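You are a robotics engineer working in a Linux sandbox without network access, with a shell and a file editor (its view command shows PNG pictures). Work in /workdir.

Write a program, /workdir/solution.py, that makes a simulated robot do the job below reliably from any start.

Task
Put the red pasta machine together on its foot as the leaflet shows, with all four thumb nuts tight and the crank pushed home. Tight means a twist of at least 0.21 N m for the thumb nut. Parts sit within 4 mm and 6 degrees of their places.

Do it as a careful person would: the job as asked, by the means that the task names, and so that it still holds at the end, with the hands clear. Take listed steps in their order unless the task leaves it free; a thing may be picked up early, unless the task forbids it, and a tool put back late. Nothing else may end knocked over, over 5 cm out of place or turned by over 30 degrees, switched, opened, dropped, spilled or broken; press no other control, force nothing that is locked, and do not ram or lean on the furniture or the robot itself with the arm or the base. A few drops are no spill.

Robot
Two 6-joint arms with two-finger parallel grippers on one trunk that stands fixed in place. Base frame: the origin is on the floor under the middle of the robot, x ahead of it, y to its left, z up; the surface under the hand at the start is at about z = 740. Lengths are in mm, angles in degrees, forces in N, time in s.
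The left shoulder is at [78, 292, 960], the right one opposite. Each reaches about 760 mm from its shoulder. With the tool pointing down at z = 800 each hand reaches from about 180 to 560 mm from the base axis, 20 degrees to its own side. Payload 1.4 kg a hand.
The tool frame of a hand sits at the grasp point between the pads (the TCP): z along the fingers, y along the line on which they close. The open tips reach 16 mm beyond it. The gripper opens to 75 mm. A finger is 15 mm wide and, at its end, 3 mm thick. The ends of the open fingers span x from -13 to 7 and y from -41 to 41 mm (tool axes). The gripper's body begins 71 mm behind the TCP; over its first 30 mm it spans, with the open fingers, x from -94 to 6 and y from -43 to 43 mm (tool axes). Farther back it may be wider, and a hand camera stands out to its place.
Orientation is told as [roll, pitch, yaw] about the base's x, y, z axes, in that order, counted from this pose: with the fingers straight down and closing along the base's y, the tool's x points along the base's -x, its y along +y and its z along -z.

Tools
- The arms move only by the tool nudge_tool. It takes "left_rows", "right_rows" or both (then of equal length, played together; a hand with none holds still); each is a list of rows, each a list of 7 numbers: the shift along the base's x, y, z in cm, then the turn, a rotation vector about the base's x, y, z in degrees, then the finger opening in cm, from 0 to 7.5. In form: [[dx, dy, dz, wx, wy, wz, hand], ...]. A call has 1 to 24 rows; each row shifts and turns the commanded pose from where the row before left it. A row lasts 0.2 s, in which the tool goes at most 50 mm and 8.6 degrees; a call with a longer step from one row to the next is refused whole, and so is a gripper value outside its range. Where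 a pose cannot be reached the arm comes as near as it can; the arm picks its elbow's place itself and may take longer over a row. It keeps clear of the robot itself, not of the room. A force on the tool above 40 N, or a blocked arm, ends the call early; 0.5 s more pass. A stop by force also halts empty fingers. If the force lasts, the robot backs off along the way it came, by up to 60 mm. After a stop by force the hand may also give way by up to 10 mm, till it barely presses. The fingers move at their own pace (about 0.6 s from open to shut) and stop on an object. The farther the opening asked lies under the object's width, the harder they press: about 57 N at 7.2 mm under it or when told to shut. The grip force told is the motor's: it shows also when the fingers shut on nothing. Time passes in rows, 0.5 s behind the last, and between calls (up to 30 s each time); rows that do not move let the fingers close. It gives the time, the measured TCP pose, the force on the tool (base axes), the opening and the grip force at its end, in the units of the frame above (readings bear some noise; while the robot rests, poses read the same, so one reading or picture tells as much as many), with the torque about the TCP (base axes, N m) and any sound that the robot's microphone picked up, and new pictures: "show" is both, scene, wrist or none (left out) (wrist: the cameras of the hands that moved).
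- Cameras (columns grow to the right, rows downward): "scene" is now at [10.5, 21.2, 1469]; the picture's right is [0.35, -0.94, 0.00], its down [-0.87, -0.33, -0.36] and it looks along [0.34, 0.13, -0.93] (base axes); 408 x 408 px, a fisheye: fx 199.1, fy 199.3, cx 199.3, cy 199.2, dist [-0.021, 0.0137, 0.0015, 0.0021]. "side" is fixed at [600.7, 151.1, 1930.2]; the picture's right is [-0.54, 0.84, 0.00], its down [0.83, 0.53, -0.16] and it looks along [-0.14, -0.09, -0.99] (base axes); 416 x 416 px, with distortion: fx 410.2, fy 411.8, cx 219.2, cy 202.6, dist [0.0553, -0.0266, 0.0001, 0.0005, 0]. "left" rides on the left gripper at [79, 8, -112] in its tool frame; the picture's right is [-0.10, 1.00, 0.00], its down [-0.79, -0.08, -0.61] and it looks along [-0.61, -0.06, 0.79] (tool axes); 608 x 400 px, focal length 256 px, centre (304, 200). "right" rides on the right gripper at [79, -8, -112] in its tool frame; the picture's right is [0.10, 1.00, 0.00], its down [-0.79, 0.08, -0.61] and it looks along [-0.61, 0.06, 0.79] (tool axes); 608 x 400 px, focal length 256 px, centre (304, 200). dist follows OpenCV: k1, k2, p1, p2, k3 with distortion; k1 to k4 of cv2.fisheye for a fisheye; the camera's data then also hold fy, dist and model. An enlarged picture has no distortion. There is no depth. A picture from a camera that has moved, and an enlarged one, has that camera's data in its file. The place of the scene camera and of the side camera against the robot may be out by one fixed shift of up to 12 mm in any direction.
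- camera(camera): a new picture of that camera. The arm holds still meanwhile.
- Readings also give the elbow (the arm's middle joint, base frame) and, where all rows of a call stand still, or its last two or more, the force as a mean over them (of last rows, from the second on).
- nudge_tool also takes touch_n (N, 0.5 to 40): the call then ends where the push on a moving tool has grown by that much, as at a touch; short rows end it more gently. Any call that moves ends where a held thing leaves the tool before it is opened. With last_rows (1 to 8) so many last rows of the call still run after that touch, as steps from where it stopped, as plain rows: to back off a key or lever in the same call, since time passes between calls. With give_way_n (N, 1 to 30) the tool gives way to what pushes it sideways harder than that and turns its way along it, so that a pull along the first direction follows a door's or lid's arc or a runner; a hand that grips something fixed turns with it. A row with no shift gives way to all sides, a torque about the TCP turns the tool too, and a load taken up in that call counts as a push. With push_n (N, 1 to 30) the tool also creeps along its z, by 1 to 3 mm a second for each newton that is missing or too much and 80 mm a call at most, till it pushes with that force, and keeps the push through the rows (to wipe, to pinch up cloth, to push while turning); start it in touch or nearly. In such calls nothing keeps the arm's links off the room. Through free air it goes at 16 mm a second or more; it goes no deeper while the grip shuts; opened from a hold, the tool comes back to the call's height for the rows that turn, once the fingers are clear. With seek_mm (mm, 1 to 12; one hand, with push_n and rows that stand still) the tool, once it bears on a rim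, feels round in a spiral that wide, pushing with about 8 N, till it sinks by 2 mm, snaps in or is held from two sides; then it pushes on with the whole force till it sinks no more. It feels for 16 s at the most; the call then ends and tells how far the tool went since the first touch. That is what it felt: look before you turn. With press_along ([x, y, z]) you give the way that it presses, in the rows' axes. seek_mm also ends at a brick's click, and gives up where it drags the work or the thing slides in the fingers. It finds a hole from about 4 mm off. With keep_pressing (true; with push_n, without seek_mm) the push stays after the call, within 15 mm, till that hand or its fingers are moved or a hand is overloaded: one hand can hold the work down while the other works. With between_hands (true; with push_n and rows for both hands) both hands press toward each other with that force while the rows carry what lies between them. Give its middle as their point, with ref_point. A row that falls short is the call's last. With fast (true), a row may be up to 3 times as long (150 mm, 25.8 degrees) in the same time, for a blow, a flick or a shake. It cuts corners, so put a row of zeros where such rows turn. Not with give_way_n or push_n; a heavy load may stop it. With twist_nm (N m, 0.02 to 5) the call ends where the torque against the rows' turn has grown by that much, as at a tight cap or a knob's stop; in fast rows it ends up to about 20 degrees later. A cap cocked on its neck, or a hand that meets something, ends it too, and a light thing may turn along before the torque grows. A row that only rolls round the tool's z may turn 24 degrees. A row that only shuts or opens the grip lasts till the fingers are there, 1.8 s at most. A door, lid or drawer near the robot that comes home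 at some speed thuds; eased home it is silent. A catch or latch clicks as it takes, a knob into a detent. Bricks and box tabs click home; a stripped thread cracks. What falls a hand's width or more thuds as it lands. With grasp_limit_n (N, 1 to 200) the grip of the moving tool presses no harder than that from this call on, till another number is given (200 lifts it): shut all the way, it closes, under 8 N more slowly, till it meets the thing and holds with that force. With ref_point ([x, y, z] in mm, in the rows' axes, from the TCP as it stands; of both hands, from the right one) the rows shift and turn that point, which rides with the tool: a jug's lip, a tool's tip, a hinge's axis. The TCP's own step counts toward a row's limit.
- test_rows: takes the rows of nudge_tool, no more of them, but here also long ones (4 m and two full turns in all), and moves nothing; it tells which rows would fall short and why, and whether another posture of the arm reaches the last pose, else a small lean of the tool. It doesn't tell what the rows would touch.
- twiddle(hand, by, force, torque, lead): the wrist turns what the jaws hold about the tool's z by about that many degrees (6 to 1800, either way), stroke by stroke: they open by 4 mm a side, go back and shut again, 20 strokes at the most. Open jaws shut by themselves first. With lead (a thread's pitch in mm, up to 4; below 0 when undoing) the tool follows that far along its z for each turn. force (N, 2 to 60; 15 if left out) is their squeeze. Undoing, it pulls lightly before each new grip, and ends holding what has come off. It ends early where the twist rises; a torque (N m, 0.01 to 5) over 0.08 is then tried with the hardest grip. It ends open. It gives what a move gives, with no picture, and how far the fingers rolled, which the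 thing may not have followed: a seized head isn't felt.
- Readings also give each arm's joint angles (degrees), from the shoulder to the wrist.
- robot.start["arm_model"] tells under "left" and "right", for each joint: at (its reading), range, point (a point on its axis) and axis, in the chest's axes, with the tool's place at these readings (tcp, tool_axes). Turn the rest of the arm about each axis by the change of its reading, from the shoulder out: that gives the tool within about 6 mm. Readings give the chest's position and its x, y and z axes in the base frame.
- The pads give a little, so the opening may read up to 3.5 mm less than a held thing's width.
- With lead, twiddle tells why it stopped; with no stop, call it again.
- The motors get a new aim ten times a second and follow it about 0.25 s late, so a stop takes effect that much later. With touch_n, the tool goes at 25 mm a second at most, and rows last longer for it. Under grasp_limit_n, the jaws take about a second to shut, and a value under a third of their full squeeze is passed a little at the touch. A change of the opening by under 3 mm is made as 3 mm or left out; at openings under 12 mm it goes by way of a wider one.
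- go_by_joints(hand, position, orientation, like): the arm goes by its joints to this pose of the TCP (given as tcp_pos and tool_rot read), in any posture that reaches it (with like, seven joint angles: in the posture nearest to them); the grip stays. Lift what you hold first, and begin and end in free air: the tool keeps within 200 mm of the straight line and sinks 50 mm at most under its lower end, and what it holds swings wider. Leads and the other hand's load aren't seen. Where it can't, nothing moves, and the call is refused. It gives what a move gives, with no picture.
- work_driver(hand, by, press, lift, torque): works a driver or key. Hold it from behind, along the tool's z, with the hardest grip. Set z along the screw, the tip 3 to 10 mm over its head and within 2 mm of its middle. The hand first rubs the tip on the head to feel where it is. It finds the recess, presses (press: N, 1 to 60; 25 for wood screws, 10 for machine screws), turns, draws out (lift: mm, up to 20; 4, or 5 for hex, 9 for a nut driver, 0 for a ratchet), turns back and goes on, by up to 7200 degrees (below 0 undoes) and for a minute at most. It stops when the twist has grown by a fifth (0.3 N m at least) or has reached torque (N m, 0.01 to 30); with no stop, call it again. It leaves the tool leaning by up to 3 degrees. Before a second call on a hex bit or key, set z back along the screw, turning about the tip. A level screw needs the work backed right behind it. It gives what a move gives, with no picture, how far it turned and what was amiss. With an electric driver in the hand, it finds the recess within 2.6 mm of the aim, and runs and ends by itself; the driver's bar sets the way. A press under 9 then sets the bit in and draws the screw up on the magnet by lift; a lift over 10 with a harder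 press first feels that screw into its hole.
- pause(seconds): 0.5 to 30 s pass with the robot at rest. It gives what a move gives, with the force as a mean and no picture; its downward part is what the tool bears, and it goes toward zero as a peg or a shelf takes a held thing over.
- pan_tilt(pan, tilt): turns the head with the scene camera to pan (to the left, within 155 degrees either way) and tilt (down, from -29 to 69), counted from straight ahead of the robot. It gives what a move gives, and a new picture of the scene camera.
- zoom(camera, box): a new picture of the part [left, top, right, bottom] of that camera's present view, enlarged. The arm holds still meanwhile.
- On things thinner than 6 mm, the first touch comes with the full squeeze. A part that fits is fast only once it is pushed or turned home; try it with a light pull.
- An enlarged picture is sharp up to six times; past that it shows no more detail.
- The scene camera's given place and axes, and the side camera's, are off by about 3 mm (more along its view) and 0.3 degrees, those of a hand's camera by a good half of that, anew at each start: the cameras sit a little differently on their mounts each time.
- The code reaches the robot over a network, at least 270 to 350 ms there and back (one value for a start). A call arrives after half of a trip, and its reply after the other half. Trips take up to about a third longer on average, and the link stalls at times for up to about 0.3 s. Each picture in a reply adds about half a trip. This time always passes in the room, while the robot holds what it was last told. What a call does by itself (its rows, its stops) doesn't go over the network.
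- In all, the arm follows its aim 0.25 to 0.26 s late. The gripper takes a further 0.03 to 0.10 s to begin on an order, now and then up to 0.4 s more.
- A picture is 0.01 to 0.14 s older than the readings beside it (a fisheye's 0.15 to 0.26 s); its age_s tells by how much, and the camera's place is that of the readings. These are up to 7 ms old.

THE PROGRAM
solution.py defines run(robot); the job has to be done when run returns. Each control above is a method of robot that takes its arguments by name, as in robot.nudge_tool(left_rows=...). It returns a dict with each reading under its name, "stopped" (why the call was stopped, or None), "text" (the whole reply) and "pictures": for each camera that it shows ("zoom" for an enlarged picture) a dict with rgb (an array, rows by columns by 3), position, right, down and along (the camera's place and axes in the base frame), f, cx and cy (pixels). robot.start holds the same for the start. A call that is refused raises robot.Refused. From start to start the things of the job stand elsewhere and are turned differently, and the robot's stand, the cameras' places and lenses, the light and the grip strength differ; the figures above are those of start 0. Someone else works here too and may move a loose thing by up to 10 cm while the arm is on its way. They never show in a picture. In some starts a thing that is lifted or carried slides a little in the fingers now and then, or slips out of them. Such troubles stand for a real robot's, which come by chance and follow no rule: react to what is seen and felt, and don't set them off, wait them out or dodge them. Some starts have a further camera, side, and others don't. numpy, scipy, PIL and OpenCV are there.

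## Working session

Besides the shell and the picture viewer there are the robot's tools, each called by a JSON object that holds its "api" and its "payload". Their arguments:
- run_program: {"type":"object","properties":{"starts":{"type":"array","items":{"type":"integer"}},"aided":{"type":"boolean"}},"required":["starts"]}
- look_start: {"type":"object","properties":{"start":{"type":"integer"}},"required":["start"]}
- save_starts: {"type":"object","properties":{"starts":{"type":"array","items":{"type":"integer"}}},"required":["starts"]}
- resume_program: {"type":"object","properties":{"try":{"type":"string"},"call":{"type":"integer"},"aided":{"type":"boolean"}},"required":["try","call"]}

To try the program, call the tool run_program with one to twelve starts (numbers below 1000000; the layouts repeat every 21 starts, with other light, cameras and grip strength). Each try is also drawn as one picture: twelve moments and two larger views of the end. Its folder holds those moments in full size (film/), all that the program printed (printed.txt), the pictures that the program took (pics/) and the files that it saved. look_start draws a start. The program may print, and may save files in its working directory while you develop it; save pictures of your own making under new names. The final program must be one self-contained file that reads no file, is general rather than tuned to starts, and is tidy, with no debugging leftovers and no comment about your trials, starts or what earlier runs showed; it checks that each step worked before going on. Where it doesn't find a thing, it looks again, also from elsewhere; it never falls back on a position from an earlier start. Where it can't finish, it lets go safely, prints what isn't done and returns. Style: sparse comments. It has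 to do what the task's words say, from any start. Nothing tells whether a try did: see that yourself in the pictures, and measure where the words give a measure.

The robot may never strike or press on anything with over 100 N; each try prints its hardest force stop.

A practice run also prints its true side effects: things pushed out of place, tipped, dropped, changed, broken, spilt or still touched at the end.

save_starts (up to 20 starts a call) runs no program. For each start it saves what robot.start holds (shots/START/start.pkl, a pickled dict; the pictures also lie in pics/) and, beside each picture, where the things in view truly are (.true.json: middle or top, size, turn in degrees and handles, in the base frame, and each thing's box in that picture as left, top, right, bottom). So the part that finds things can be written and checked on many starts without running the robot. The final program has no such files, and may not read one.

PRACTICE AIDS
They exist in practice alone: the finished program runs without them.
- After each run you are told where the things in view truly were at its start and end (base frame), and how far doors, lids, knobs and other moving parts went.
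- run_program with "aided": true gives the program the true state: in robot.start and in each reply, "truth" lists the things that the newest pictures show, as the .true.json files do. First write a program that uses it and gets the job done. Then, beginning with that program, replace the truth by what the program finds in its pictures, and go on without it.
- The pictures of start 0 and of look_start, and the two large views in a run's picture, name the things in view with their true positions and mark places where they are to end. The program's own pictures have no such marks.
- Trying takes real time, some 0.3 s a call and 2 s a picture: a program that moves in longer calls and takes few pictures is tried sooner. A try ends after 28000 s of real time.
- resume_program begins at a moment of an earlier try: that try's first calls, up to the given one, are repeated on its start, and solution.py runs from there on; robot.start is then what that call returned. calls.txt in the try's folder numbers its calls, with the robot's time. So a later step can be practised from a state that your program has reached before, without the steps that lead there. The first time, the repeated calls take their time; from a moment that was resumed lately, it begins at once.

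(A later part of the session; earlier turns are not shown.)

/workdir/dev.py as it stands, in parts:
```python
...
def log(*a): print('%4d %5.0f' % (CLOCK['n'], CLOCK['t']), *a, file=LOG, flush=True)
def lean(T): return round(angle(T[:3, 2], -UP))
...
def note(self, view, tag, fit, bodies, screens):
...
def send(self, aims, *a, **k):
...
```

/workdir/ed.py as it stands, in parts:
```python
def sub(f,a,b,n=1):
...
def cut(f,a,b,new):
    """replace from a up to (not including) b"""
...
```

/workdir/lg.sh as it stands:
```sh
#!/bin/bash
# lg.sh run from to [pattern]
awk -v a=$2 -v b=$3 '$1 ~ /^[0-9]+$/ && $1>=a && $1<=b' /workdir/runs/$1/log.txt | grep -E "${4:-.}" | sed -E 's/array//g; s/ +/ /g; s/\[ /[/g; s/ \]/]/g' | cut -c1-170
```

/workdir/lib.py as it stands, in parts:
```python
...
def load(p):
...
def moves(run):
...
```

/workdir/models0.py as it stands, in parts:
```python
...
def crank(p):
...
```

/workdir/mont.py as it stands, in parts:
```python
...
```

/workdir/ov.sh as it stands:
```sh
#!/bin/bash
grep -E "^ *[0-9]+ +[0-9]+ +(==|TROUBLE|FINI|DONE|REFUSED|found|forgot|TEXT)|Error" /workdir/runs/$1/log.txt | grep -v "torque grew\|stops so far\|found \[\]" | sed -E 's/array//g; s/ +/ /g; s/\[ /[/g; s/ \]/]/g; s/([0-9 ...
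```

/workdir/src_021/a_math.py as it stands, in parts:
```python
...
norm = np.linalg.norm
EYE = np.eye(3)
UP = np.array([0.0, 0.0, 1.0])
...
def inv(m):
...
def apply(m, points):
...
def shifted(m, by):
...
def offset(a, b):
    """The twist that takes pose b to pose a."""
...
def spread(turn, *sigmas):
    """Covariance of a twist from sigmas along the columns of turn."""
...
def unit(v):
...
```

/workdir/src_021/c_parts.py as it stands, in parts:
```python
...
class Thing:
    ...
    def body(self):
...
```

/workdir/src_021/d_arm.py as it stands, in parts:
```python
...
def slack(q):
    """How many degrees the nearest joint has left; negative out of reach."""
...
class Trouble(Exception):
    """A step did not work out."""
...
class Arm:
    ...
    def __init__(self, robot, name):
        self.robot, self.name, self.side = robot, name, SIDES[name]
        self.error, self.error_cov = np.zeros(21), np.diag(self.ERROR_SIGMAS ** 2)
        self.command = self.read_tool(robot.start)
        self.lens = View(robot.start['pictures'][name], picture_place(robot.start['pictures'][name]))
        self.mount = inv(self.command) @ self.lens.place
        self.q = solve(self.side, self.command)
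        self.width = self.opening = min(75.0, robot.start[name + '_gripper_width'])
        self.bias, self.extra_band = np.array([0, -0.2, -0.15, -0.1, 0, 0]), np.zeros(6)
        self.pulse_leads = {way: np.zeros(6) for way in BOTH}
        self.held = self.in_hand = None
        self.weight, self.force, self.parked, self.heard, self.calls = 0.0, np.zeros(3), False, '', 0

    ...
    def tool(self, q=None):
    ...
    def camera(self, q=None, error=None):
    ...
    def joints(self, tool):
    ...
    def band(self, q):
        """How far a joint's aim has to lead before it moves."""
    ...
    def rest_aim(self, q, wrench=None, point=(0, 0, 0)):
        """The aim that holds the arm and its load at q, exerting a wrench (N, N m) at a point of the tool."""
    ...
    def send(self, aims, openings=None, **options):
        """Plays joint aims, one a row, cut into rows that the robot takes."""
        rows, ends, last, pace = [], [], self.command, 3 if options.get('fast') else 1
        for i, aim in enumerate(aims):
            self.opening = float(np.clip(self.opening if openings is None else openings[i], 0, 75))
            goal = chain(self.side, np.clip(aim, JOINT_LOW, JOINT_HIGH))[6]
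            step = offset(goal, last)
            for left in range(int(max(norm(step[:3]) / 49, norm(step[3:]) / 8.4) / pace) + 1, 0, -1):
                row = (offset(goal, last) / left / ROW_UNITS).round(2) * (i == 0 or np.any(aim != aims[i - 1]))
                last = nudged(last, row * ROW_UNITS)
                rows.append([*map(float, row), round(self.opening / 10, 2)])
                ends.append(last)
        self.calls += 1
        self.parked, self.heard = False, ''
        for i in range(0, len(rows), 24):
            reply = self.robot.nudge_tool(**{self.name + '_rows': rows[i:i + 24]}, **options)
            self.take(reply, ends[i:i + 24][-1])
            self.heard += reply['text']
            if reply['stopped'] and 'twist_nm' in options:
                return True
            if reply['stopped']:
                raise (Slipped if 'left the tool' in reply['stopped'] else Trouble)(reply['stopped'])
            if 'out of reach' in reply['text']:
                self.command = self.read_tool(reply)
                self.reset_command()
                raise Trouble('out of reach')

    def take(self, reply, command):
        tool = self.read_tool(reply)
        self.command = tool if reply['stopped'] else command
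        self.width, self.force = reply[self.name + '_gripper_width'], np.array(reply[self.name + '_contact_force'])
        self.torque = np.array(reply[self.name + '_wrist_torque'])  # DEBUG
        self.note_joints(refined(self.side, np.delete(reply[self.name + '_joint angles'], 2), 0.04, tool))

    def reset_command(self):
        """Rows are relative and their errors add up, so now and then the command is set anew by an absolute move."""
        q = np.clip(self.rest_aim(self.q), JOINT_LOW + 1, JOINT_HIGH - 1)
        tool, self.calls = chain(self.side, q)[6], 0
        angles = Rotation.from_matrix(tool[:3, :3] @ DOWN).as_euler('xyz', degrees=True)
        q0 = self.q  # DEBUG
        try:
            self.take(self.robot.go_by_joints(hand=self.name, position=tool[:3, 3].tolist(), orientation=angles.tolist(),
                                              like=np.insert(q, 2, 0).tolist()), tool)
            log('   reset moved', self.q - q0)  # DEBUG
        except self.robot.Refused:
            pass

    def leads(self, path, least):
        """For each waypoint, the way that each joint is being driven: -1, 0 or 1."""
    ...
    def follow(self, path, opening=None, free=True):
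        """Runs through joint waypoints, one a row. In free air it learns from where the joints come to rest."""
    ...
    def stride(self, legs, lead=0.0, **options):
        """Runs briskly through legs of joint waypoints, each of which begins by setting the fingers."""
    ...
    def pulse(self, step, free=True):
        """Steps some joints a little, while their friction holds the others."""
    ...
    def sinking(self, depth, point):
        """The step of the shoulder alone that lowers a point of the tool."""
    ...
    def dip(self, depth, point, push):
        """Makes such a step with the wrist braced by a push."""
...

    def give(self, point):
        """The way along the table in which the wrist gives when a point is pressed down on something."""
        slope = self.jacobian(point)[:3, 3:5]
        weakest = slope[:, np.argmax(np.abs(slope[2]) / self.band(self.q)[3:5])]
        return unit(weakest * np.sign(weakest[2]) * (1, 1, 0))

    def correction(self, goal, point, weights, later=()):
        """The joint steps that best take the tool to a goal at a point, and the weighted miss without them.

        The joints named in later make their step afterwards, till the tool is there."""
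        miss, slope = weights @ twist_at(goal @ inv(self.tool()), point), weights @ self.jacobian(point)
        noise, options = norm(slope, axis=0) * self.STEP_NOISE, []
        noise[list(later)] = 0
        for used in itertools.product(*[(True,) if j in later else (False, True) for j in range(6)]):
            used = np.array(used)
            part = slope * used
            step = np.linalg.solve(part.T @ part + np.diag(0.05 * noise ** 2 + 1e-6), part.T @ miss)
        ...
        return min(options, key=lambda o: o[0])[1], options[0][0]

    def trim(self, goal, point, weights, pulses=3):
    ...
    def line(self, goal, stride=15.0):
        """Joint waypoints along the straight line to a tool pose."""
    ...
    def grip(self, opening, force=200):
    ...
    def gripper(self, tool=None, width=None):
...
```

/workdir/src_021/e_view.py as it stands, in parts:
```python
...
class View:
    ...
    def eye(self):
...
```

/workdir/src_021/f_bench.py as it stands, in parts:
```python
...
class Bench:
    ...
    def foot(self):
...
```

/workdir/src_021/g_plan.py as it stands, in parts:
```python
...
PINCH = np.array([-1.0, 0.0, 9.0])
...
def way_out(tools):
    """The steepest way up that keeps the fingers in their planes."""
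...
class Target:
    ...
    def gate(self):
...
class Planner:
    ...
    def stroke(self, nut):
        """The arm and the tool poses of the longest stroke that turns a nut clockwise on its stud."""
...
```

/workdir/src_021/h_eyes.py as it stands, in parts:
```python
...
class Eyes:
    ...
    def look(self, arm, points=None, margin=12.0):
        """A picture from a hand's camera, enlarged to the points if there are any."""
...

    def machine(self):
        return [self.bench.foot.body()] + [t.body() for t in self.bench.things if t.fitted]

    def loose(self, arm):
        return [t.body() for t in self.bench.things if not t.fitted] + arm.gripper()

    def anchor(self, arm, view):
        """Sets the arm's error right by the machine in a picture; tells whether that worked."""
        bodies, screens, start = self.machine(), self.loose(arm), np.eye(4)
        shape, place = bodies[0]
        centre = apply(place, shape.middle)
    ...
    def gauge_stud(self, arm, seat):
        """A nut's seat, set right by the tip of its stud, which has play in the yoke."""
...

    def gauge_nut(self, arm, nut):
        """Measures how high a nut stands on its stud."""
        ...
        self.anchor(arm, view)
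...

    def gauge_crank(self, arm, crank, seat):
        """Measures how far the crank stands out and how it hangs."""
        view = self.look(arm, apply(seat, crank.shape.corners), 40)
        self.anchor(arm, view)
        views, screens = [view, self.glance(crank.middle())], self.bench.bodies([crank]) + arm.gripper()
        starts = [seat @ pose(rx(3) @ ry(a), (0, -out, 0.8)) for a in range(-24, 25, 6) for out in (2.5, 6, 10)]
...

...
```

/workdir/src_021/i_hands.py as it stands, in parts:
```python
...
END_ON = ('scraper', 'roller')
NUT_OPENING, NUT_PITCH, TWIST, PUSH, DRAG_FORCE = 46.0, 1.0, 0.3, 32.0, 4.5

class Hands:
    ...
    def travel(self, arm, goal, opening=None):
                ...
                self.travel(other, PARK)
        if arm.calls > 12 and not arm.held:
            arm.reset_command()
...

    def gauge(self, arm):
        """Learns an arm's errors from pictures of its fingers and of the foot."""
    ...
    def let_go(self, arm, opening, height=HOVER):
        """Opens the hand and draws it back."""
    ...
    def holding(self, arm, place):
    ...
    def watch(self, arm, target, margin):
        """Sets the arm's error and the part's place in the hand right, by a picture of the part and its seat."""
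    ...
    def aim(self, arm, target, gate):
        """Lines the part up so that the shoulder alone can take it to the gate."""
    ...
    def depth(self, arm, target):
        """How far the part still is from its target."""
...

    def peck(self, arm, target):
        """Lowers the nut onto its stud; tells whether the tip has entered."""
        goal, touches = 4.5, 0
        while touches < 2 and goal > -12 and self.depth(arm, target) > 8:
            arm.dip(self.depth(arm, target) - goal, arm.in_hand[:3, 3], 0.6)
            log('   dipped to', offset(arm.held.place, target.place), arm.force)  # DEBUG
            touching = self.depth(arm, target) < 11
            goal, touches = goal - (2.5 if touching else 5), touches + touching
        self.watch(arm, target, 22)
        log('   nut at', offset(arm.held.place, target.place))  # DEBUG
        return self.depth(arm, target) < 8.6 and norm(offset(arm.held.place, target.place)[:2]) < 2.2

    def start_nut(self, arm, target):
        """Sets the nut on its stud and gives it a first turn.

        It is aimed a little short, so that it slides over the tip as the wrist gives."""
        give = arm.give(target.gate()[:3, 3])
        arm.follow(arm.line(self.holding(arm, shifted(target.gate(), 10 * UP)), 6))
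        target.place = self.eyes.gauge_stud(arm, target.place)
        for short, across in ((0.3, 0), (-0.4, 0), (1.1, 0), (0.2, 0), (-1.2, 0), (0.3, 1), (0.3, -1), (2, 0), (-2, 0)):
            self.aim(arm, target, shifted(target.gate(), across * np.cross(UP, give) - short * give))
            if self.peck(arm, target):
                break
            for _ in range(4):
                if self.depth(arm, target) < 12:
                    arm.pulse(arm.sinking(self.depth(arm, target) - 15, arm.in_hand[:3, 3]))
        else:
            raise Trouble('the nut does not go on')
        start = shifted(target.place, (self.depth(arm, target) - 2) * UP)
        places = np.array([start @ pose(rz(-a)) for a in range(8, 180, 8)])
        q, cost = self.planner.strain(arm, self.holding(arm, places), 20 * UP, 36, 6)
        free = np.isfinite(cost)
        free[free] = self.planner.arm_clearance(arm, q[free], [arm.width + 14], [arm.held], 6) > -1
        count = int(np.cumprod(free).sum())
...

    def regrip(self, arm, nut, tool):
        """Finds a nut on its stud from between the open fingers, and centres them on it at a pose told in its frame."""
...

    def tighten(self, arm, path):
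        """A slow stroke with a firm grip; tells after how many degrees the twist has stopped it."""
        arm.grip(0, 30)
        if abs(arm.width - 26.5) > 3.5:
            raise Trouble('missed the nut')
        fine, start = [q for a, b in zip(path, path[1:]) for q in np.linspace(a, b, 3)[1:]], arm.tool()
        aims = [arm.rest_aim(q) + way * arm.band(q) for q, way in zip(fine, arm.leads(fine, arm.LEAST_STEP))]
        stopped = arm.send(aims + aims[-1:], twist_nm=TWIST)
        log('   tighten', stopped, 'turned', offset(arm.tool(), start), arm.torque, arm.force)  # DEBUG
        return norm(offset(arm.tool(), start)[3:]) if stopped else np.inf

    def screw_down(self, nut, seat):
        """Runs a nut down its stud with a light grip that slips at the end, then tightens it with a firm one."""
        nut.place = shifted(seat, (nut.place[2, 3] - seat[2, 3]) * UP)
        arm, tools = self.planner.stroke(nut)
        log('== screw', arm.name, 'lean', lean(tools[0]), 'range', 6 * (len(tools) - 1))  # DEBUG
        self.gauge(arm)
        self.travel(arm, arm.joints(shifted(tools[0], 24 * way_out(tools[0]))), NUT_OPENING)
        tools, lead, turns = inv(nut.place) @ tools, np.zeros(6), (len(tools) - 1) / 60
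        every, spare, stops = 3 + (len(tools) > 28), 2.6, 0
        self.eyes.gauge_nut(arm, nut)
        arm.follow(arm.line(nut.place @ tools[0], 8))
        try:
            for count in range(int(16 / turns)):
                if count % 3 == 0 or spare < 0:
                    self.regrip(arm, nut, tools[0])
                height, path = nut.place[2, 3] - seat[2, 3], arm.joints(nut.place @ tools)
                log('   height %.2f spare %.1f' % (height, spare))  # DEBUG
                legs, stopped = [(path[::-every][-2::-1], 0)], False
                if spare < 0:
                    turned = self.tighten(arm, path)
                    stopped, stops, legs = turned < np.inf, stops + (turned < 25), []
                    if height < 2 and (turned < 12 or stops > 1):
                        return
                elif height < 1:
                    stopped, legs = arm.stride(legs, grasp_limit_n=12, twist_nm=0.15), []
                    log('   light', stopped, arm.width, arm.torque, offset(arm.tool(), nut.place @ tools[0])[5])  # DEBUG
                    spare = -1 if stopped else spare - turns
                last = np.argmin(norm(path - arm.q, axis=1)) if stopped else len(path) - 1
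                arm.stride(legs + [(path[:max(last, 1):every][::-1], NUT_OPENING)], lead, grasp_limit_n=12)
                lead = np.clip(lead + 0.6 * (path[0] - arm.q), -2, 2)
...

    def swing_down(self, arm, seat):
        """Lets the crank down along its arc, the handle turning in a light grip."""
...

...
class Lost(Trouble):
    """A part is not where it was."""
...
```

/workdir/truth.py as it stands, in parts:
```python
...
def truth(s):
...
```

```bash
cd /workdir; cat > t_mv.py <<'E'
import sys
from lib import *
np.set_printoptions(precision=1,suppress=True,linewidth=200)
for m in moves(sys.argv[1]):
    if int(sys.argv[2])<=m['n']<=int(sys.argv[3]): print(m['n'],m['by'],len(m['aims']),'q0',m['q0'],'last aim-q',m['aims'][-1]-m['q'],'q',m['q'],'slack %.0f'%slack(m['aims']).min(), m['force'])
E
python t_mv.py 021_start41 902 910; ./lg.sh 021_start41 904 908 | cut -c1-150; python t_mv.py 021_start30 855 863; grep -E "^ *(858|859|860|861|862) " runs/021_start30/calls.txt
```

```text
902 stride 11 q0 [ 27.8  53.6  50.2  63.6 133.6  66.5] last aim-q [ 0.1 -0.3  0.  -0.4 -1.  -1.1] q [  7.9  53.4  49.7  65.2  47.1 -69.5] slack 21 [-5.3 -1.1 -3.1]
903 stride 12 q0 [  7.9  53.4  49.7  65.2  47.1 -69.5] last aim-q [ 0.1 -0.5 -0.3  0.6  0.3  0.6] q [ 27.5  53.2  50.8  63.4 132.4  69.4] slack 19 [ 0.   0.4 -0.3]
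904 stride 11 q0 [ 27.5  53.2  50.8  63.4 132.4  69.4] last aim-q [ -5.4  20.2 -38.8  44.4 -25.  -51.8] q [ 13.5  33.   88.6  20.2  71.6 -18.6] slack 21 [1.4 1.2 4.6]
905 stride 9 q0 [ 13.5  33.   88.6  20.2  71.6 -18.6] last aim-q [ -0.2  -9.9  16.  -12.6  -3.1  -7.3] q [ 27.9  62.7  34.5  76.4 136.2  77.6] slack 20 [ 3.8 -3.2  0.2]
908 pulse 4 q0 [ 27.9  62.7  34.5  76.4 136.2  77.6] last aim-q [ 0.2 -6.1 11.3 -9.9 -2.1 -8.8] q [ 27.7  66.9  23.1  86.3 135.4  76.6] slack 11 [ 0.3 -0.4  0.4]
909 grip 2 q0 [ 27.7  66.9  23.1  86.3 135.4  76.6] last aim-q [ 0.  -0.7  0.3 -0.2  0.  -0. ] q [ 27.7  67.1  22.7  86.5 135.4  76.6] slack 1 [-0.2 -0.8 -0.9]
910 follow 7 q0 [ 27.7  67.1  22.7  86.5 135.4  76.6] last aim-q [-0.   0.2 -0.6  0.5  0.  -0.1] q [ 27.7  62.6  23.2  86.1 135.4  76.6] slack 0 [ 1.5 -1.7  0.8]
 904 1794 TEXT stopped in row 8 (left hand): the torque grew by the amount asked; the commanded pose is now the measured one ['stopped in row 8 (left 
 904 1794 light True 25.9 [0.02 -0.08 -0.11] -87.39563971118557
 906 1797 anchor [-1.38 -1.25 2.83 -0.41 0.44 0.16] q 0.59 n 2552
 906 1797 nut [0.41 -0.28 0.8 -0.73 0.68 -10.92] q 0.47 n 761
 907 1798 TEXT None ['left hand out of reach, approached as far as the arm can: row 1 (row 1: joint 4 at its end (1 is at the shoulder); short by 7.0 
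 908 1800 reset moved [-0.07 -0.29 4.53 0.54 0.09 -0.01]
856 pulse 4 q0 [  6.1  53.4  45.6  72.3  56.8 -74.6] last aim-q [-0.1 -0.8  0.  -0.7 -0.1 -0.1] q [  6.2  54.4  45.1  73.6  57.4 -74.5] slack 13 [1.4 0.1 0. ]
857 pulse 4 q0 [  6.2  54.4  45.1  73.6  57.4 -74.5] last aim-q [-0.  -0.3 -0.4  0.  -0.  -0.1] q [  5.6  54.5  45.   73.6  55.7 -76.8] slack 13 [-2.3  0.1 -0.6]
858 stride 12 q0 [  5.6  54.5  45.   73.6  55.7 -76.8] last aim-q [  1.6  15.4 -29.9  32.3   7.6  34.8] q [ 19.2  39.8  72.1  43.3 119.8  44.1] slack 10 [2.5 2.1 3.4]
859 stride 11 q0 [ 19.2  39.8  72.1  43.3 119.8  44.1] last aim-q [-0.2 -4.2  6.8 -5.2  0.9  2.7] q [  6.1  57.7  38.8  77.8  55.8 -77.9] slack 11 [-3.2  0.5 -1.7]
861 pulse 4 q0 [  6.1  57.7  38.8  77.8  55.8 -77.9] last aim-q [-0.2 -3.4  8.8 -5.9  0.2  2.1] q [  6.6  60.8  29.6  83.8  57.3 -78.7] slack 9 [-5.7 -0.7 -0.7]
863 pulse 4 q0 [  6.6  60.8  29.6  83.8  57.3 -78.7] last aim-q [-0.  -3.5  6.5 -4.   0.2  2.3] q [  6.6  65.4  22.6  86.8  58.2 -72.8] slack 4 [-1.7 -0.1 -0.4]
858 1790.6 s nudge_tool
859 1793.8 s nudge_tool
860 1794.1 s zoom
861 1796.8 s nudge_tool
862 1798.6 s nudge_tool
```

```bash
cd /workdir; grep -il "crack" runs/*/log.txt | head; cat > t_tr.py <<'E'
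import sys,pickle,numpy as np
run,a,b,name=sys.argv[1],int(sys.argv[2]),int(sys.argv[3]),sys.argv[4]
f=open(f'runs/{run}/truth.pk','rb'); last=None; out=[]
while True:
    try: n,T=pickle.load(f)
    except EOFError: break
    if a<=n<=b:
        t=[(tuple(int(x) for x in t['centre']),int(t['yaw']),t.get('tilt')) for t in T if name in t['name'] and t['centre'][2]>float(sys.argv[5])]
        if t and t!=last: print(n,t); last=t
        if n==b and len(sys.argv)>6: print([t for t in T if name in t['name']][:1])
E
python t_tr.py 021_start41 738 820 nut 800 x | tail -22; python t_tr.py 021_start41 1017 1080 nut 800 | tail -14;  python t_tr.py 021_start30 840 952 nut 800 | tail -24
```

```text
[{'name': 'thumb nut', 'centre': [330.0, -27.0, 748.0], 'size': [28.0, 28.0, 17.0], 'yaw': -73.0, 'tilt': 0, 'foot_top_z': [740.0, 757.0]}]
1017 [((558, 137, 890), -44, 0)]
```

```bash
cd /workdir; for r in 41 30 28 21 37; do grep -h " anchor " runs/021_start$r/log.txt | sed -E 's/.* q ([0-9.]+) n.*/\1/' | awk -v r=$r '{h[int($1*20)]++} END{printf "%s: ", r; for(i=4;i<19;i++) printf "%.2f:%d ", i/20, h[i]; print ""}'; done; for r in 41 30 28 21 37; do grep -h " anchor " runs/021_start$r/log.txt | awk -v r=$r '{q=$(NF-2); if (q<0.6 && q>0.3) printf "runs/021_start%s/n/%04d_anchor.jpg %s\n", r, $1, q}'; done > /tmp/bad.txt; wc -l /tmp/bad.txt; cat /tmp/bad.txt | sed 's/runs.021_start//; s/_anchor.jpg//; s/.n./ /' | tr '\n' ';' | cut -c1-1500; for r in "41 738 820" "41 870 989" "41 1017 1080" "30 816 952" "30 976 1040" "28 648 802"; do set -- $r; echo; ./lg.sh 021_start$1 $2 $3 "height|== screw|True" | sed -E 's/.*height (-?[0-9.]+).*/\1/; s/.*range/R/; s/.*light True.*/L/; s/.*tighten True.*/T/' | tr '\n' ' '; done
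```

```text
41: 0.20:0 0.25:0 0.30:0 0.35:0 0.40:0 0.45:3 0.50:4 0.55:14 0.60:21 0.65:148 0.70:77 0.75:78 0.80:25 0.85:1 0.90:0 
30: 0.20:0 0.25:0 0.30:0 0.35:0 0.40:0 0.45:0 0.50:0 0.55:2 0.60:8 0.65:8 0.70:39 0.75:58 0.80:35 0.85:2 0.90:0 
28: 0.20:0 0.25:0 0.30:0 0.35:0 0.40:1 0.45:3 0.50:4 0.55:16 0.60:73 0.65:80 0.70:43 0.75:58 0.80:19 0.85:0 0.90:0 
21: 0.20:0 0.25:0 0.30:0 0.35:0 0.40:0 0.45:0 0.50:0 0.55:0 0.60:0 0.65:0 0.70:9 0.75:23 0.80:22 0.85:1 0.90:0 
37: 0.20:0 0.25:0 0.30:0 0.35:0 0.40:0 0.45:0 0.50:0 0.55:0 0.60:0 0.65:0 0.70:3 0.75:16 0.80:5 0.85:0 0.90:0 
47 /tmp/bad.txt
41 0887 0.57;41 0892 0.49;41 0906 0.59;41 0924 0.55;41 0926 0.53;41 0933 0.54;41 0939 0.47;41 0941 0.56;41 0947 0.49;41 0953 0.54;41 0958 0.56;41 0963 0.58;41 0968 0.58;41 0972 0.58;41 0976 0.56;41 0980 0.56;41 0985 0.59;41 1028 0.58;41 1033 0.59;41 1044 0.53;41 1048 0.58;30 0982 0.58;30 0999 0.59;28 0706 0.56;28 0855 0.43;28 0966 0.55;28 0970 0.59;28 1000 0.58;28 1016 0.47;28 1018 0.51;28 1145 0.58;28 1221 0.57;28 1335 0.56;28 1336 0.59;28 1352 0.53;28 1353 0.51;28 1357 0.58;28 1361 0.58;28 1386 0.59;28 1387 0.58;28 1437 0.49;28 1500 0.57;28 1508 0.51;28 1509 0.49;28 1525 0.59;28 1526 0.55;28 1530 0.59;

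R 126 5.87 5.52 5.17 4.53 4.18 3.83 3.41 3.06 2.71 1.91 1.56 1.21 0.97 0.62 0.27 0.26 0.00 0.00 -0.05 -0.05 -0.15 T -0.13 T -0.18 T -0.14 T -0.15 T -0.05 T 
R 132 4.86 4.50 4.13 3.26 2.89 2.53 2.25 1.89 1.52 1.07 0.70 0.34 -0.29 -0.29 L R 144 -1.86 L R 132 -3.51 -3.51 L R 60 -3.49 -3.49 L -3.11 -2.96 -2.82 -2.94 -2.88 -3.11 -3.41 T -3.43 T -3.23 T 
R 150 4.79 4.38 3.96 3.22 2.80 2.38 2.76 2.34 1.93 0.96 0.55 0.13 -0.29 L -1.58 -4.59 -5.32 -5.18 T 
R 144 5.51 5.11 4.71 4.39 3.99 3.59 3.77 3.37 2.97 2.44 2.04 1.64 1.32 0.92 0.52 1.45 1.05 0.65 -0.06 L R 144 -0.42 L -0.67 R 144 -0.34 L -0.71 R 144 -0.42 L -0.40 R 144 -0.48 -0.48 L -0.81 R 144 -0.37 L -0.40 T -0.19 -0.42 T -0.52 T 
R 108 7.69 7.39 7.09 6.81 6.51 6.21 5.90 5.60 5.30 4.96 4.66 4.36 4.14 3.84 3.54 3.32 3.02 2.72 2.39 2.09 1.79 1.38 1.08 0.78 0.19 L 
R 132 5.19 4.82 4.46 3.83 3.46 3.10 3.73 3.36 3.00 2.59 2.22 1.85 2.25 1.89 1.52 1.19 0.82 0.45 -0.15 -0.15 -0.15 -0.19 -0.19 L -0.75 R 126 -0.48 L -0.61 R 126 -0.93 -0.93 L -0.31 T -0.74 R 126 -0.35 L -0.78 T -0.26 -0.71 R 126 -0.10 L -0.36 T -0.65 T 
```

```bash
cd /workdir; R=runs/021_start41/n; python mont.py v/a.png 3 0.8 $R/0892_anchor.jpg $R/0939_anchor.jpg $R/0972_anchor.jpg $R/1028_anchor.jpg $R/1044_anchor.jpg runs/021_start28/n/0855_anchor.jpg; ./lg.sh 021_start41 870 930 "anchor|nut " | cut -c1-80 | head -24
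```

```text
 874 1680 anchor [-2.22 -0.52 2.92 -0.36 0.38 -0.1] q 0.63 n 1891
 874 1680 nut [1.39 0.96 -0.47 0.06 0.03 9.18] q 0.85 n 750
 876 1683 anchor [-0.92 0.64 2.21 -1.34 -0.29 -0.71] q 0.67 n 2041
 876 1683 nut [1.47 0.96 -0.26 1.15 0.34 8.57] q 0.85 n 742
 881 1705 anchor [0.14 -1.1 1.52 -1.17 -0.8 -0.39] q 0.61 n 1998
 881 1705 nut [2.14 1.59 -0.5 1.47 0.64 8.2] q 0.83 n 748
 887 1729 anchor [-7.65 -3.95 2.27 0.21 0.01 -0.53] q 0.57 n 2137
 887 1729 nut [-0.26 -0.53 0.09 0.05 0.59 6.53] q 0.61 n 810
 892 1751 anchor [2.53 0.21 -0.01 0.4 -0.37 1.62] q 0.49 n 2262
 892 1751 nut [0.45 0.35 -0.08 -0.2 0.77 0.17] q 0.62 n 748
 900 1779 anchor [-1.67 0.52 2.06 -0.64 0.69 -0.37] q 0.61 n 2367
 900 1779 nut [0.47 -0.18 -0.29 -0.16 0.11 -9.91] q 0.45 n 752
 906 1797 anchor [-1.38 -1.25 2.83 -0.41 0.44 0.16] q 0.59 n 2552
 906 1797 nut [0.41 -0.28 0.8 -0.73 0.68 -10.92] q 0.47 n 761
 912 1805 anchor [-0.68 -0.45 3.41 -0.85 0.69 0.14] q 0.65 n 2377
 912 1805 nut [-0.1 -0.31 -1.49 1.17 -0.18 0.06] q 0.45 n 664
 914 1808 anchor [-0.35 2.35 -0.59 0.43 0.19 -0.03] q 0.62 n 2535
 914 1808 nut [0.47 -0.27 -0.88 0.62 -0.53 -3.77] q 0.42 n 665
 918 1818 anchor [0.69 -1.24 4.28 -0.16 0.18 -0.33] q 0.61 n 2952
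 918 1818 nut [0.22 0.03 -0.58 0.25 0.78 3.55] q 0.40 n 658
 924 1827 anchor [0.29 1.02 0.42 -0.83 0.4 -0.16] q 0.55 n 2066
 924 1827 nut [0.16 0.29 -0.53 0.07 -0.35 -6.05] q 0.39 n 672
 926 1830 anchor [-0.61 1.61 -0.72 -0.13 0.11 -0.59] q 0.53 n 2163
 926 1830 nut [0.11 0.2 -0.54 0.4 -1.05 -8.19] q 0.38 n 668
```

View /workdir/v/a.png

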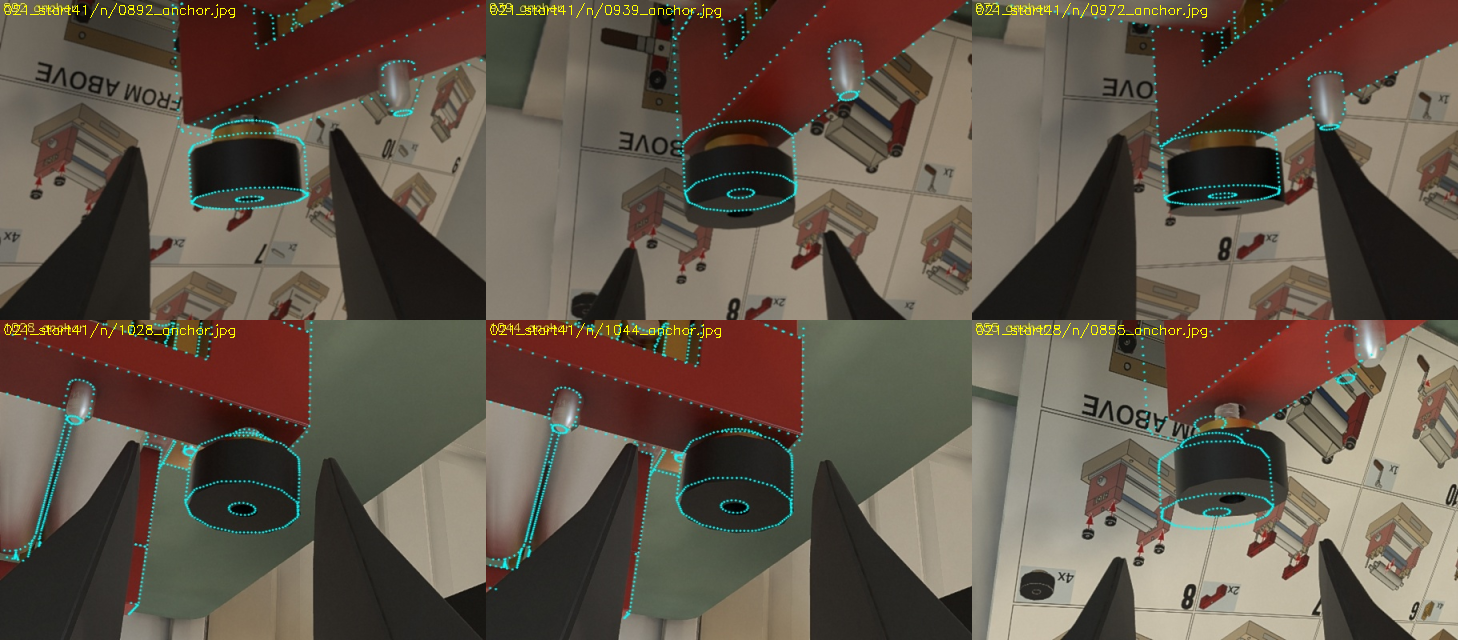

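```bash
cd /workdir; cat ed.py; head -12 src/a_math.py; cat > e1.py <<'E'
from ed import *
sub('d_', "self.weight, self.force, self.parked, self.heard, self.calls = 0.0, np.zeros(3), False, '', 0",
    "self.weight, self.force, self.heard, self.calls = 0.0, np.zeros(3), '', 0\n        self.parked = self.adrift = False")
sub('d_', '''"""Plays joint aims, one a row, cut into rows that the robot takes."""''', '''"""Plays joint aims, one a row, cut into rows that the robot takes; with twist_nm, tells why they were stopped."""''')
sub('d_', """            if reply['stopped'] and 'twist_nm' in options:
                return True
""", """            if reply['stopped'] and 'twist_nm' in options:
                return reply['stopped']
""")
sub('d_', "        self.command = tool if reply['stopped'] else command\n", "        self.command, self.adrift = (tool, True) if reply['stopped'] else (command, self.adrift)\n")
sub('d_', """Rows are relative and their errors add up, so now and then the command is set anew by an absolute move.""", """Rows are relative, so their errors add up and a stop leaves the command unknown: an absolute move sets it anew.""")
sub('d_', """            log('   reset moved', self.q - q0)  # DEBUG
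""", """            self.adrift = False
            log('   reset moved', self.q - q0)  # DEBUG
""")
sub('i_', "        if arm.calls > 12 and not arm.held:", "        if arm.adrift or arm.calls > 12 and not arm.held:")
sub('h_', """    def machine(self):
        return [self.bench.foot.body()] + [t.body() for t in self.bench.things if t.fitted]

    def loose(self, arm):
        return [t.body() for t in self.bench.things if not t.fitted] + arm.gripper()

    def anchor(self, arm, view):
        \"\"\"Sets the arm's error right by the machine in a picture; tells whether that worked.\"\"\"
        bodies, screens, start = self.machine(), self.loose(arm), np.eye(4)
""", """    def machine(self, but=None):
        return [self.bench.foot.body()] + [t.body() for t in self.bench.things if t.fitted and t is not but]

    def loose(self, arm, also=None):
        return [t.body() for t in self.bench.things if not t.fitted or t is also] + arm.gripper()

    def anchor(self, arm, view, but=None):
        \"\"\"Sets the arm's error right by the machine in a picture; tells whether that worked.\"\"\"
        bodies, screens, start = self.machine(but), self.loose(arm, but), np.eye(4)
""")
cut('h_', "    def gauge_nut(", "    def gauge_crank(", '''    def gauge_nut(self, arm, nut, seat):
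        """Measures how high a nut stands on its stud; tells whether it is seen there."""
        view = self.look(arm, apply(nut.place, nut.shape.corners), 60)
        self.anchor(arm, view, nut)
        screens = self.bench.bodies([nut]) + arm.gripper()
        fits = [view.fit([(nut.shape, seat)], spread(EYE, 0.5, 0.5, 4, 0.7, 0.7, 10), screens, shifted(np.eye(4), z * UP), (7, 5, 4))
                for z in (0, 2, 4, 6)]
        fit = max(fits, key=lambda f: f.quality)
        self.note(view, 'nut', fit, [(nut.shape, seat)], screens)  # DEBUG
        if fit.quality > 0.55:
            nut.place = shifted(seat, np.clip(0.3 * (nut.place - seat)[2, 3] + 0.7 * fit.twist[2], 0, 8) * UP)
        return fit.quality > 0.55

''')
sub('h_', """        view = self.look(arm, apply(seat, crank.shape.corners), 40)
        self.anchor(arm, view)
""", """        view = self.look(arm, apply(seat, crank.shape.corners), 40)
        self.anchor(arm, view, crank)
""")
cut('i_', "    def peck(", "        start = shifted(target.place, (self.depth", '''    def peck(self, arm, target):
        """Lowers the nut onto its stud; tells whether the tip has entered."""
        goal, touches = 4.5, 0
        while touches < 2 and goal > -8 and self.depth(arm, target) > 8:
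            arm.dip(self.depth(arm, target) - goal, arm.in_hand[:3, 3], 0.6)
            log('   dipped to', offset(arm.held.place, target.place), arm.force)  # DEBUG
            touching = self.depth(arm, target) < 11 or norm(arm.force) > 10
            goal, touches = goal - (2.5 if touching else 5), touches + touching
        self.watch(arm, target, 22)
        log('   nut at', offset(arm.held.place, target.place))  # DEBUG
        return self.depth(arm, target) < 8.5 and norm(offset(arm.held.place, target.place)[:2]) < 4.5

    def start_nut(self, arm, target):
        """Sets the nut on its stud and gives it a first turn.

        The camera tells distance poorly, so each try goes to where the stud is likeliest to be after the misses."""
        arm.follow(arm.line(self.holding(arm, shifted(target.gate(), 10 * UP)), 6))
        target.place = self.eyes.gauge_stud(arm, target.place)
        sight = unit((target.place - arm.camera())[:3, 3] * (1, 1, 0))
        grid = np.mgrid[-4:3:0.25, -2:2:0.25].reshape(2, -1).T
        spots, odds = grid @ [sight, np.cross(UP, sight)], np.exp(-norm((grid + (0.6, 0.1)) / (1.5, 0.6), axis=1) ** 2 / 2)
        for _ in range(16):
            likeliest = max(spots, key=lambda spot: odds @ np.exp(-norm(spots - spot, axis=1) ** 2))
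            self.aim(arm, target, shifted(target.gate(), likeliest))
            if self.peck(arm, target):
                break
            odds *= 1 - 0.8 * np.exp(-norm((spots - (arm.held.place - target.place)[:3, 3])[:, :2], axis=1) ** 2)
            for _ in range(4):
                if self.depth(arm, target) < 12:
                    arm.pulse(arm.sinking(self.depth(arm, target) - 15, arm.in_hand[:3, 3]))
        else:
            raise Trouble('the nut does not go on')
''')
cut('i_', "    def regrip(", "    def swing_down(", '''    def tighten(self, arm, path):
        """A slow stroke with the nut in a firm grip; tells after how many degrees the twist has stopped it."""
        start = arm.tool()
        aims = [arm.rest_aim(q) + way * arm.band(q) for q, way in zip(path, arm.leads(path, arm.LEAST_STEP))]
        stopped = arm.send(aims + aims[-1:], twist_nm=TWIST) or ''
        turned = norm(offset(arm.tool(), start)[3:])
        log('   tighten', stopped[:70], 'turned', offset(arm.tool(), start), arm.torque, arm.force)  # DEBUG
        arm.grip(NUT_OPENING, NUT_GRIPS[0])
        if stopped:
            arm.reset_command()
        return turned if 'torque' in stopped else np.inf

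    def screw_down(self, nut, seat):
        """Runs a nut down its stud with a light grip, then with a firm one till the twist has stopped it twice running."""
        nut.place = shifted(seat, (nut.place - seat)[2, 3] * UP)
        arm, tools = self.planner.stroke(nut)
        log('== screw', arm.name, 'lean', lean(tools[0]), 'range', 6 * (len(tools) - 1))  # DEBUG
        self.gauge(arm)
        self.travel(arm, arm.joints(shifted(tools[0], 24 * way_out(tools[0]))), NUT_OPENING)
        self.eyes.anchor(arm, self.eyes.look(arm), nut)
        arm.follow(arm.line(tools[0], 8))
        tools, turns, every = inv(nut.place) @ tools, (len(tools) - 1) / 60, 3 + (len(tools) > 28)
        lead, stops, seen = np.zeros(6), 0, True
        try:
            for count in range(int(18 / turns)):
                if count % 3 == 0 or stops or not seen:
                    seen = self.eyes.gauge_nut(arm, nut, seat)
                    goal = nut.place @ tools[0]
                    arm.trim(goal, apply(goal, PINCH), np.kron(np.eye(2), goal[:3, :3].T) / np.c_[[2, 3, 2, 4, 5, 20]], 2)
                height, path = (nut.place - seat)[2, 3], arm.joints(nut.place @ tools)
                log('   height %.2f' % height)  # DEBUG
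                legs = [(path[::-every][-2::-1], 0)]
                if height < 0.3 or stops or not seen:
                    arm.grip(0, NUT_GRIPS[1])
                    if abs(arm.width - 26.5) > 3.5:
                        nut.failures.append((arm, tools[0]))
                        raise Trouble('missed the nut') if seen or len(nut.failures) < 3 else Lost(nut)
                    turned = self.tighten(arm, path)
                    if stops and turned < 45 and height < 2.5:
                        return
                    stops, legs = turned < np.inf, []
                last = len(path) - 1 if legs else np.argmin(norm(path - arm.q, axis=1))
                arm.stride(legs + [(path[:max(last, 1):every][::-1], NUT_OPENING)], lead, grasp_limit_n=NUT_GRIPS[0])
                lead = np.clip(lead + 0.6 * (path[0] - arm.q), -2, 2)
                nut.place = shifted(nut.place, -min(NUT_ADVANCE * turns, height) * UP)
            raise Trouble('the nut does not get tight')
        finally:
            self.let_go(arm, NUT_OPENING, 30)

''')
sub('i_', "NUT_OPENING, NUT_PITCH, TWIST, PUSH, DRAG_FORCE = 46.0, 1.0, 0.3, 32.0, 4.5", "NUT_OPENING, NUT_ADVANCE, NUT_GRIPS, TWIST, PUSH, DRAG_FORCE = 46.0, 0.85, (12, 40), 0.3, 32.0, 4.5")
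cut('d_', "    def give(", "    def correction(", "")
E
python e1.py; grep -n "give(" src/*.py; grep -l "== hopper" runs/*/log.txt | tr '\n' ' '; ./ov.sh 021_start21 | cut -c1-110 | head -70
```

```text
def sub(f,a,b,n=1):
    f='/workdir/'+(f if '/' in f or '.' in f else [x for x in __import__('glob').glob('src/%s*.py'%f,root_dir='/workdir')][0])
    s=open(f).read(); assert a in s,(f,a); open(f,'w').write(s.replace(a,b,n))
def cut(f,a,b,new):
    """replace from a up to (not including) b"""
    f='/workdir/'+(f if '/' in f or '.' in f else [x for x in __import__('glob').glob('src/%s*.py'%f,root_dir='/workdir')][0])
    s=open(f).read(); i=s.index(a); j=s.index(b,i+1) if b else len(s); open(f,'w').write(s[:i]+new+s[j:])
"""Puts the red pasta machine together as the leaflet shows (mm, degrees, N)."""
import copy
import itertools

import cv2
import numpy as np
from scipy.sparse.csgraph import dijkstra
from scipy.spatial import ConvexHull
from scipy.spatial.transform import Rotation

cv2.setNumThreads(1)
norm = np.linalg.norm
runs/019_start20/log.txt runs/020_start16/log.txt  11 11 == drag nut left [635 73 748] [15 -45 0] cost 45
 20 48 TROUBLE the nut is gone
 30 56 found [('nut', ([635, 73, 748]), ([0, 0, 1]))] missing []
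 30 56 == drag nut left [635 73 748] [15 -75 0] cost 37
 42 88 == nut right from [657 3 748] to [305 150 740] cost 13 final 0 lean 45 45
 59 128 TROUBLE missed the nut
 59 128 == nut right from [655 6 749] to [380 75 740] cost 18 final 0 lean 44 45
 61 131 TROUBLE the nut is gone
 73 146 found [('nut', ([739, -48, 748]), ([-0, 0, 1]))] missing []
 73 146 == drag nut right [739 -48 748] [-120 0 0] cost 21
 95 184 found [('nut', ([716 , -48, 748]), ([-0, 0, 1]))] missing []
 95 184 == drag nut right [716 -48 748] [-90 0 0] cost 19
 97 196 TROUBLE the nut is not as it seemed
 97 196 == drag nut right [716 -48 753] [-120 0 0] cost 21
 119 227 found [('nut', ([690, -71, 748]), ([0, 0, -1]))] missing []
 119 227 == dial frame left from [533 373 770] to [335 503 740] cost 7 final 0 lean 9 9
 134 264 == dial frame left from [330 500 771] to [517 185 788] cost 4 final 1 lean 18 18
 159 317 == crank frame right from [603 -125 770] to [517 11 788] cost 5 final 1 lean 27 27
 187 377 == crank right from [410 -339 749] to [517 -11 818] cost 13 final 1 lean 27 29
 276 557 TROUBLE the crank does not go in
 283 582 == crank right from [353 -400 749] to [517 -11 818] cost 15 final 1 lean 36 37
 286 587 TROUBLE the crank is gone
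 298 600 found [('crank', ([363, -402, 749]), ([1, -0, -0]))] missing []
 298 600 == crank right from [363 -402 749] to [517 -11 818] cost 12 final 1 lean 27 29
 300 611 TROUBLE the crank is gone
 322 639 found [('crank', ([292, -388, 751]), ([1 , 0, -0]))] missing []
 326 639 == crank right from [292 -388 751] to [517 -11 818] cost 13 final 1 lean 21 21
 329 652 TROUBLE the crank is gone
 390 723 TROUBLE no crank can be reached
 402 739 found [('crank', ([363, -402, 749]), ([1, -0, -0]))] missing []
 402 739 == crank right from [363 -402 749] to [517 -11 818] cost 12 final 1 lean 27 29
 405 752 TROUBLE the crank is gone
 427 780 found [('crank', ([292, -388, 751]), ([1 , 0, -0]))] missing []
 431 780 == crank right from [292 -388 751] to [517 -11 818] cost 13 final 1 lean 21 21
 435 794 TROUBLE the crank is gone
 496 865 TROUBLE no crank can be reached
 508 881 found [('crank', ([363, -402, 749]), ([1, -0, -0]))] missing []
 508 881 == crank right from [363 -402 749] to [517 -11 818] cost 12 final 1 lean 27 29
 510 892 TROUBLE the crank is gone
```

```bash
cd /workdir; ./lg.sh 021_start21 187 287 "sink|ended|led in|goal|spot|others|load|set down" | cut -c1-150 | grep -v " load .* q 0.[789]" | head -50; R=runs/021_start21/n; ls $R | grep -E "^02(1|2|8).*jpg" | tr '\n' ' '
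```

```text
 190 386 spot [(([-7.37, -6.47, 1. , -0.65, 0.32, -0.3]), 'agree 0.41 q 0.74 shown 1.00')]
 192 389 spot [(([-0.13, -0.14, -0.36, 0.12, -0.06, -0.3]), 'agree 0.39 q 0.68 shown 0.87')]
 197 397 load [0.58 0.04 0.15 -1.22 0.09 -0.64] q 0.63 n 1866
 197 397 goal [0. 0. 0. 0.14 -100. -0.] lean 30
 201 405 load [0.3 -0.01 0.5 0.85 -0.92 -0.05] q 0.68 n 1504
 205 411 load [-0.19 0.09 0.51 0.03 -0.04 0.07] q 0.66 n 1532
 209 417 load [-0.45 1.65 -1.16 0.52 0.12 0.49] q 0.66 n 1536
 213 426 sink 0 at [0.44 -13.52 1.14 0.91 -0.2 0.07] stop 17.4 [-1.9 -0.6 -0.2]
 214 430 sink 0 at [-1.24 -1.75 0.65 -0.21 0.5 -0.54] stop -2.5 [0.3 0. 0.2]
 215 430 load [0.01 0.33 -0.45 -0.08 0.02 0.13] q 0.69 n 1314
 215 430 ended at [0.64 -2.57 0.25 -0.16 0.99 -0.22] aside 0.0
 217 433 load [-0.98 -0.43 0.3 -0.54 -0.38 -0.51] q 0.66 n 1479
 221 439 load [-0.43 -0.75 0.39 -0.08 -0.56 -0.22] q 0.66 n 1565
 223 445 sink 0 at [-0.08 -14.92 2.79 0.89 -0.25 0.64] stop 17.4 [-0.2 -1. -0.3]
 224 448 sink 0 at [-0.93 -0.36 3.24 0.14 0.36 -0.21] stop -2.5 [0.1 -0.6 1.1]
 225 448 ended at [0.33 -2.7 0.99 -1.68 -1.01 -0.48] aside 0.0
 227 451 load [0.05 0.19 -0.28 -0.04 0.02 -0.1] q 0.68 n 1627
 239 472 sink 0 at [12.63 -9.05 4.17 -0.73 -2.13 -1.13] stop -2.5 [0.4 -1.3 -0.2]
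 240 478 sink 1 at [11.95 -9.42 3.09 -0.62 -1.99 -1.1] stop 5.6 [3.9 0.3 0.6]
 241 484 sink 2 at [12.17 -9.79 2.51 -0.39 -2.02 -1.07] stop 5.9 [4.1 1.2 0.4]
 242 484 load [-0.77 -2.63 3.81 3.06 2.79 0.19] q 0.66 n 1503
 242 484 ended at [13.23 -12.94 7.96 3.14 0.8 -0.83] aside 0.0
 244 487 load [-0.4 -2.25 1.39 0.41 -0.53 -1.36] q 0.65 n 1440
 248 493 load [-0.14 -1.3 2.11 0.39 0.33 -0.34] q 0.69 n 1346
 256 509 sink 0 at [10.23 -10.42 4.29 -1.51 -1.56 -1.6] stop -2.5 [0.2 -1.5 0.5]
 257 515 sink 1 at [9.09 -11.39 4.94 -0.78 -1.66 -1.38] stop 6.9 [1. -1.3 0.]
 258 521 sink 2 at [8.88 -11.19 4.41 -0.51 -1.52 -1.24] stop 7.9 [0.7 -1.4 0.5]
 259 521 load [-1.73 2.12 3.07 6.02 6.09 4.37] q 0.67 n 1133
 259 521 ended at [6.5 -12.76 13.15 5.68 4.89 2.99] aside 0.0
 261 525 load [-0.66 -0.33 0.28 -0.68 -0.33 -0.77] q 0.68 n 1059
 265 530 load [0.09 0.46 1.55 1.65 1.76 0.84] q 0.68 n 1021
 273 545 sink 0 at [9.43 -8.96 8.71 -1.17 -1.68 -1.24] stop -2.5 [0.3 -3.6 1.6]
 274 551 sink 1 at [10.7 -9.4 7.12 -0.62 -1.95 -1.19] stop 5.5 [5.1 0.7 2.2]
 275 557 sink 2 at [11.14 -9.03 6.64 -0.41 -2.04 -1.19] stop 5.9 [3.8 0.3 1.8]
 276 557 load [-3.08 1.47 2.8 -1.92 0.47 0.92] q 0.59 n 922
 276 557 ended at [9.19 -10.1 8.74 -2.41 -1.75 -0.36] aside 0.0
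 280 574 load [-0.69 0.33 -0.91 -5.64 -5.83 -0.91] q 0.67 n 1159
 281 578 set down at [-1.97 -1.31 1.11 -0.59 0.43 -0.6]
 286 587 others [(64, 82, np.False_, ([1. , 0. , -0.03]))]
 286 587 spot [(([1.31, -6.74, 3.4 , -0.67, 1.3 , -3.04]), 'agree 0.05 q 0.72 shown 1.00')]
0215_anchor.jpg 0215_load.jpg 0217_anchor.jpg 0217_load.jpg 0221_anchor.jpg 0221_load.jpg 0225_anchor.jpg 0225_load.jpg 0227_anchor.jpg 0227_load.jpg 0280_load.jpg 0286_spot.jpg 
```

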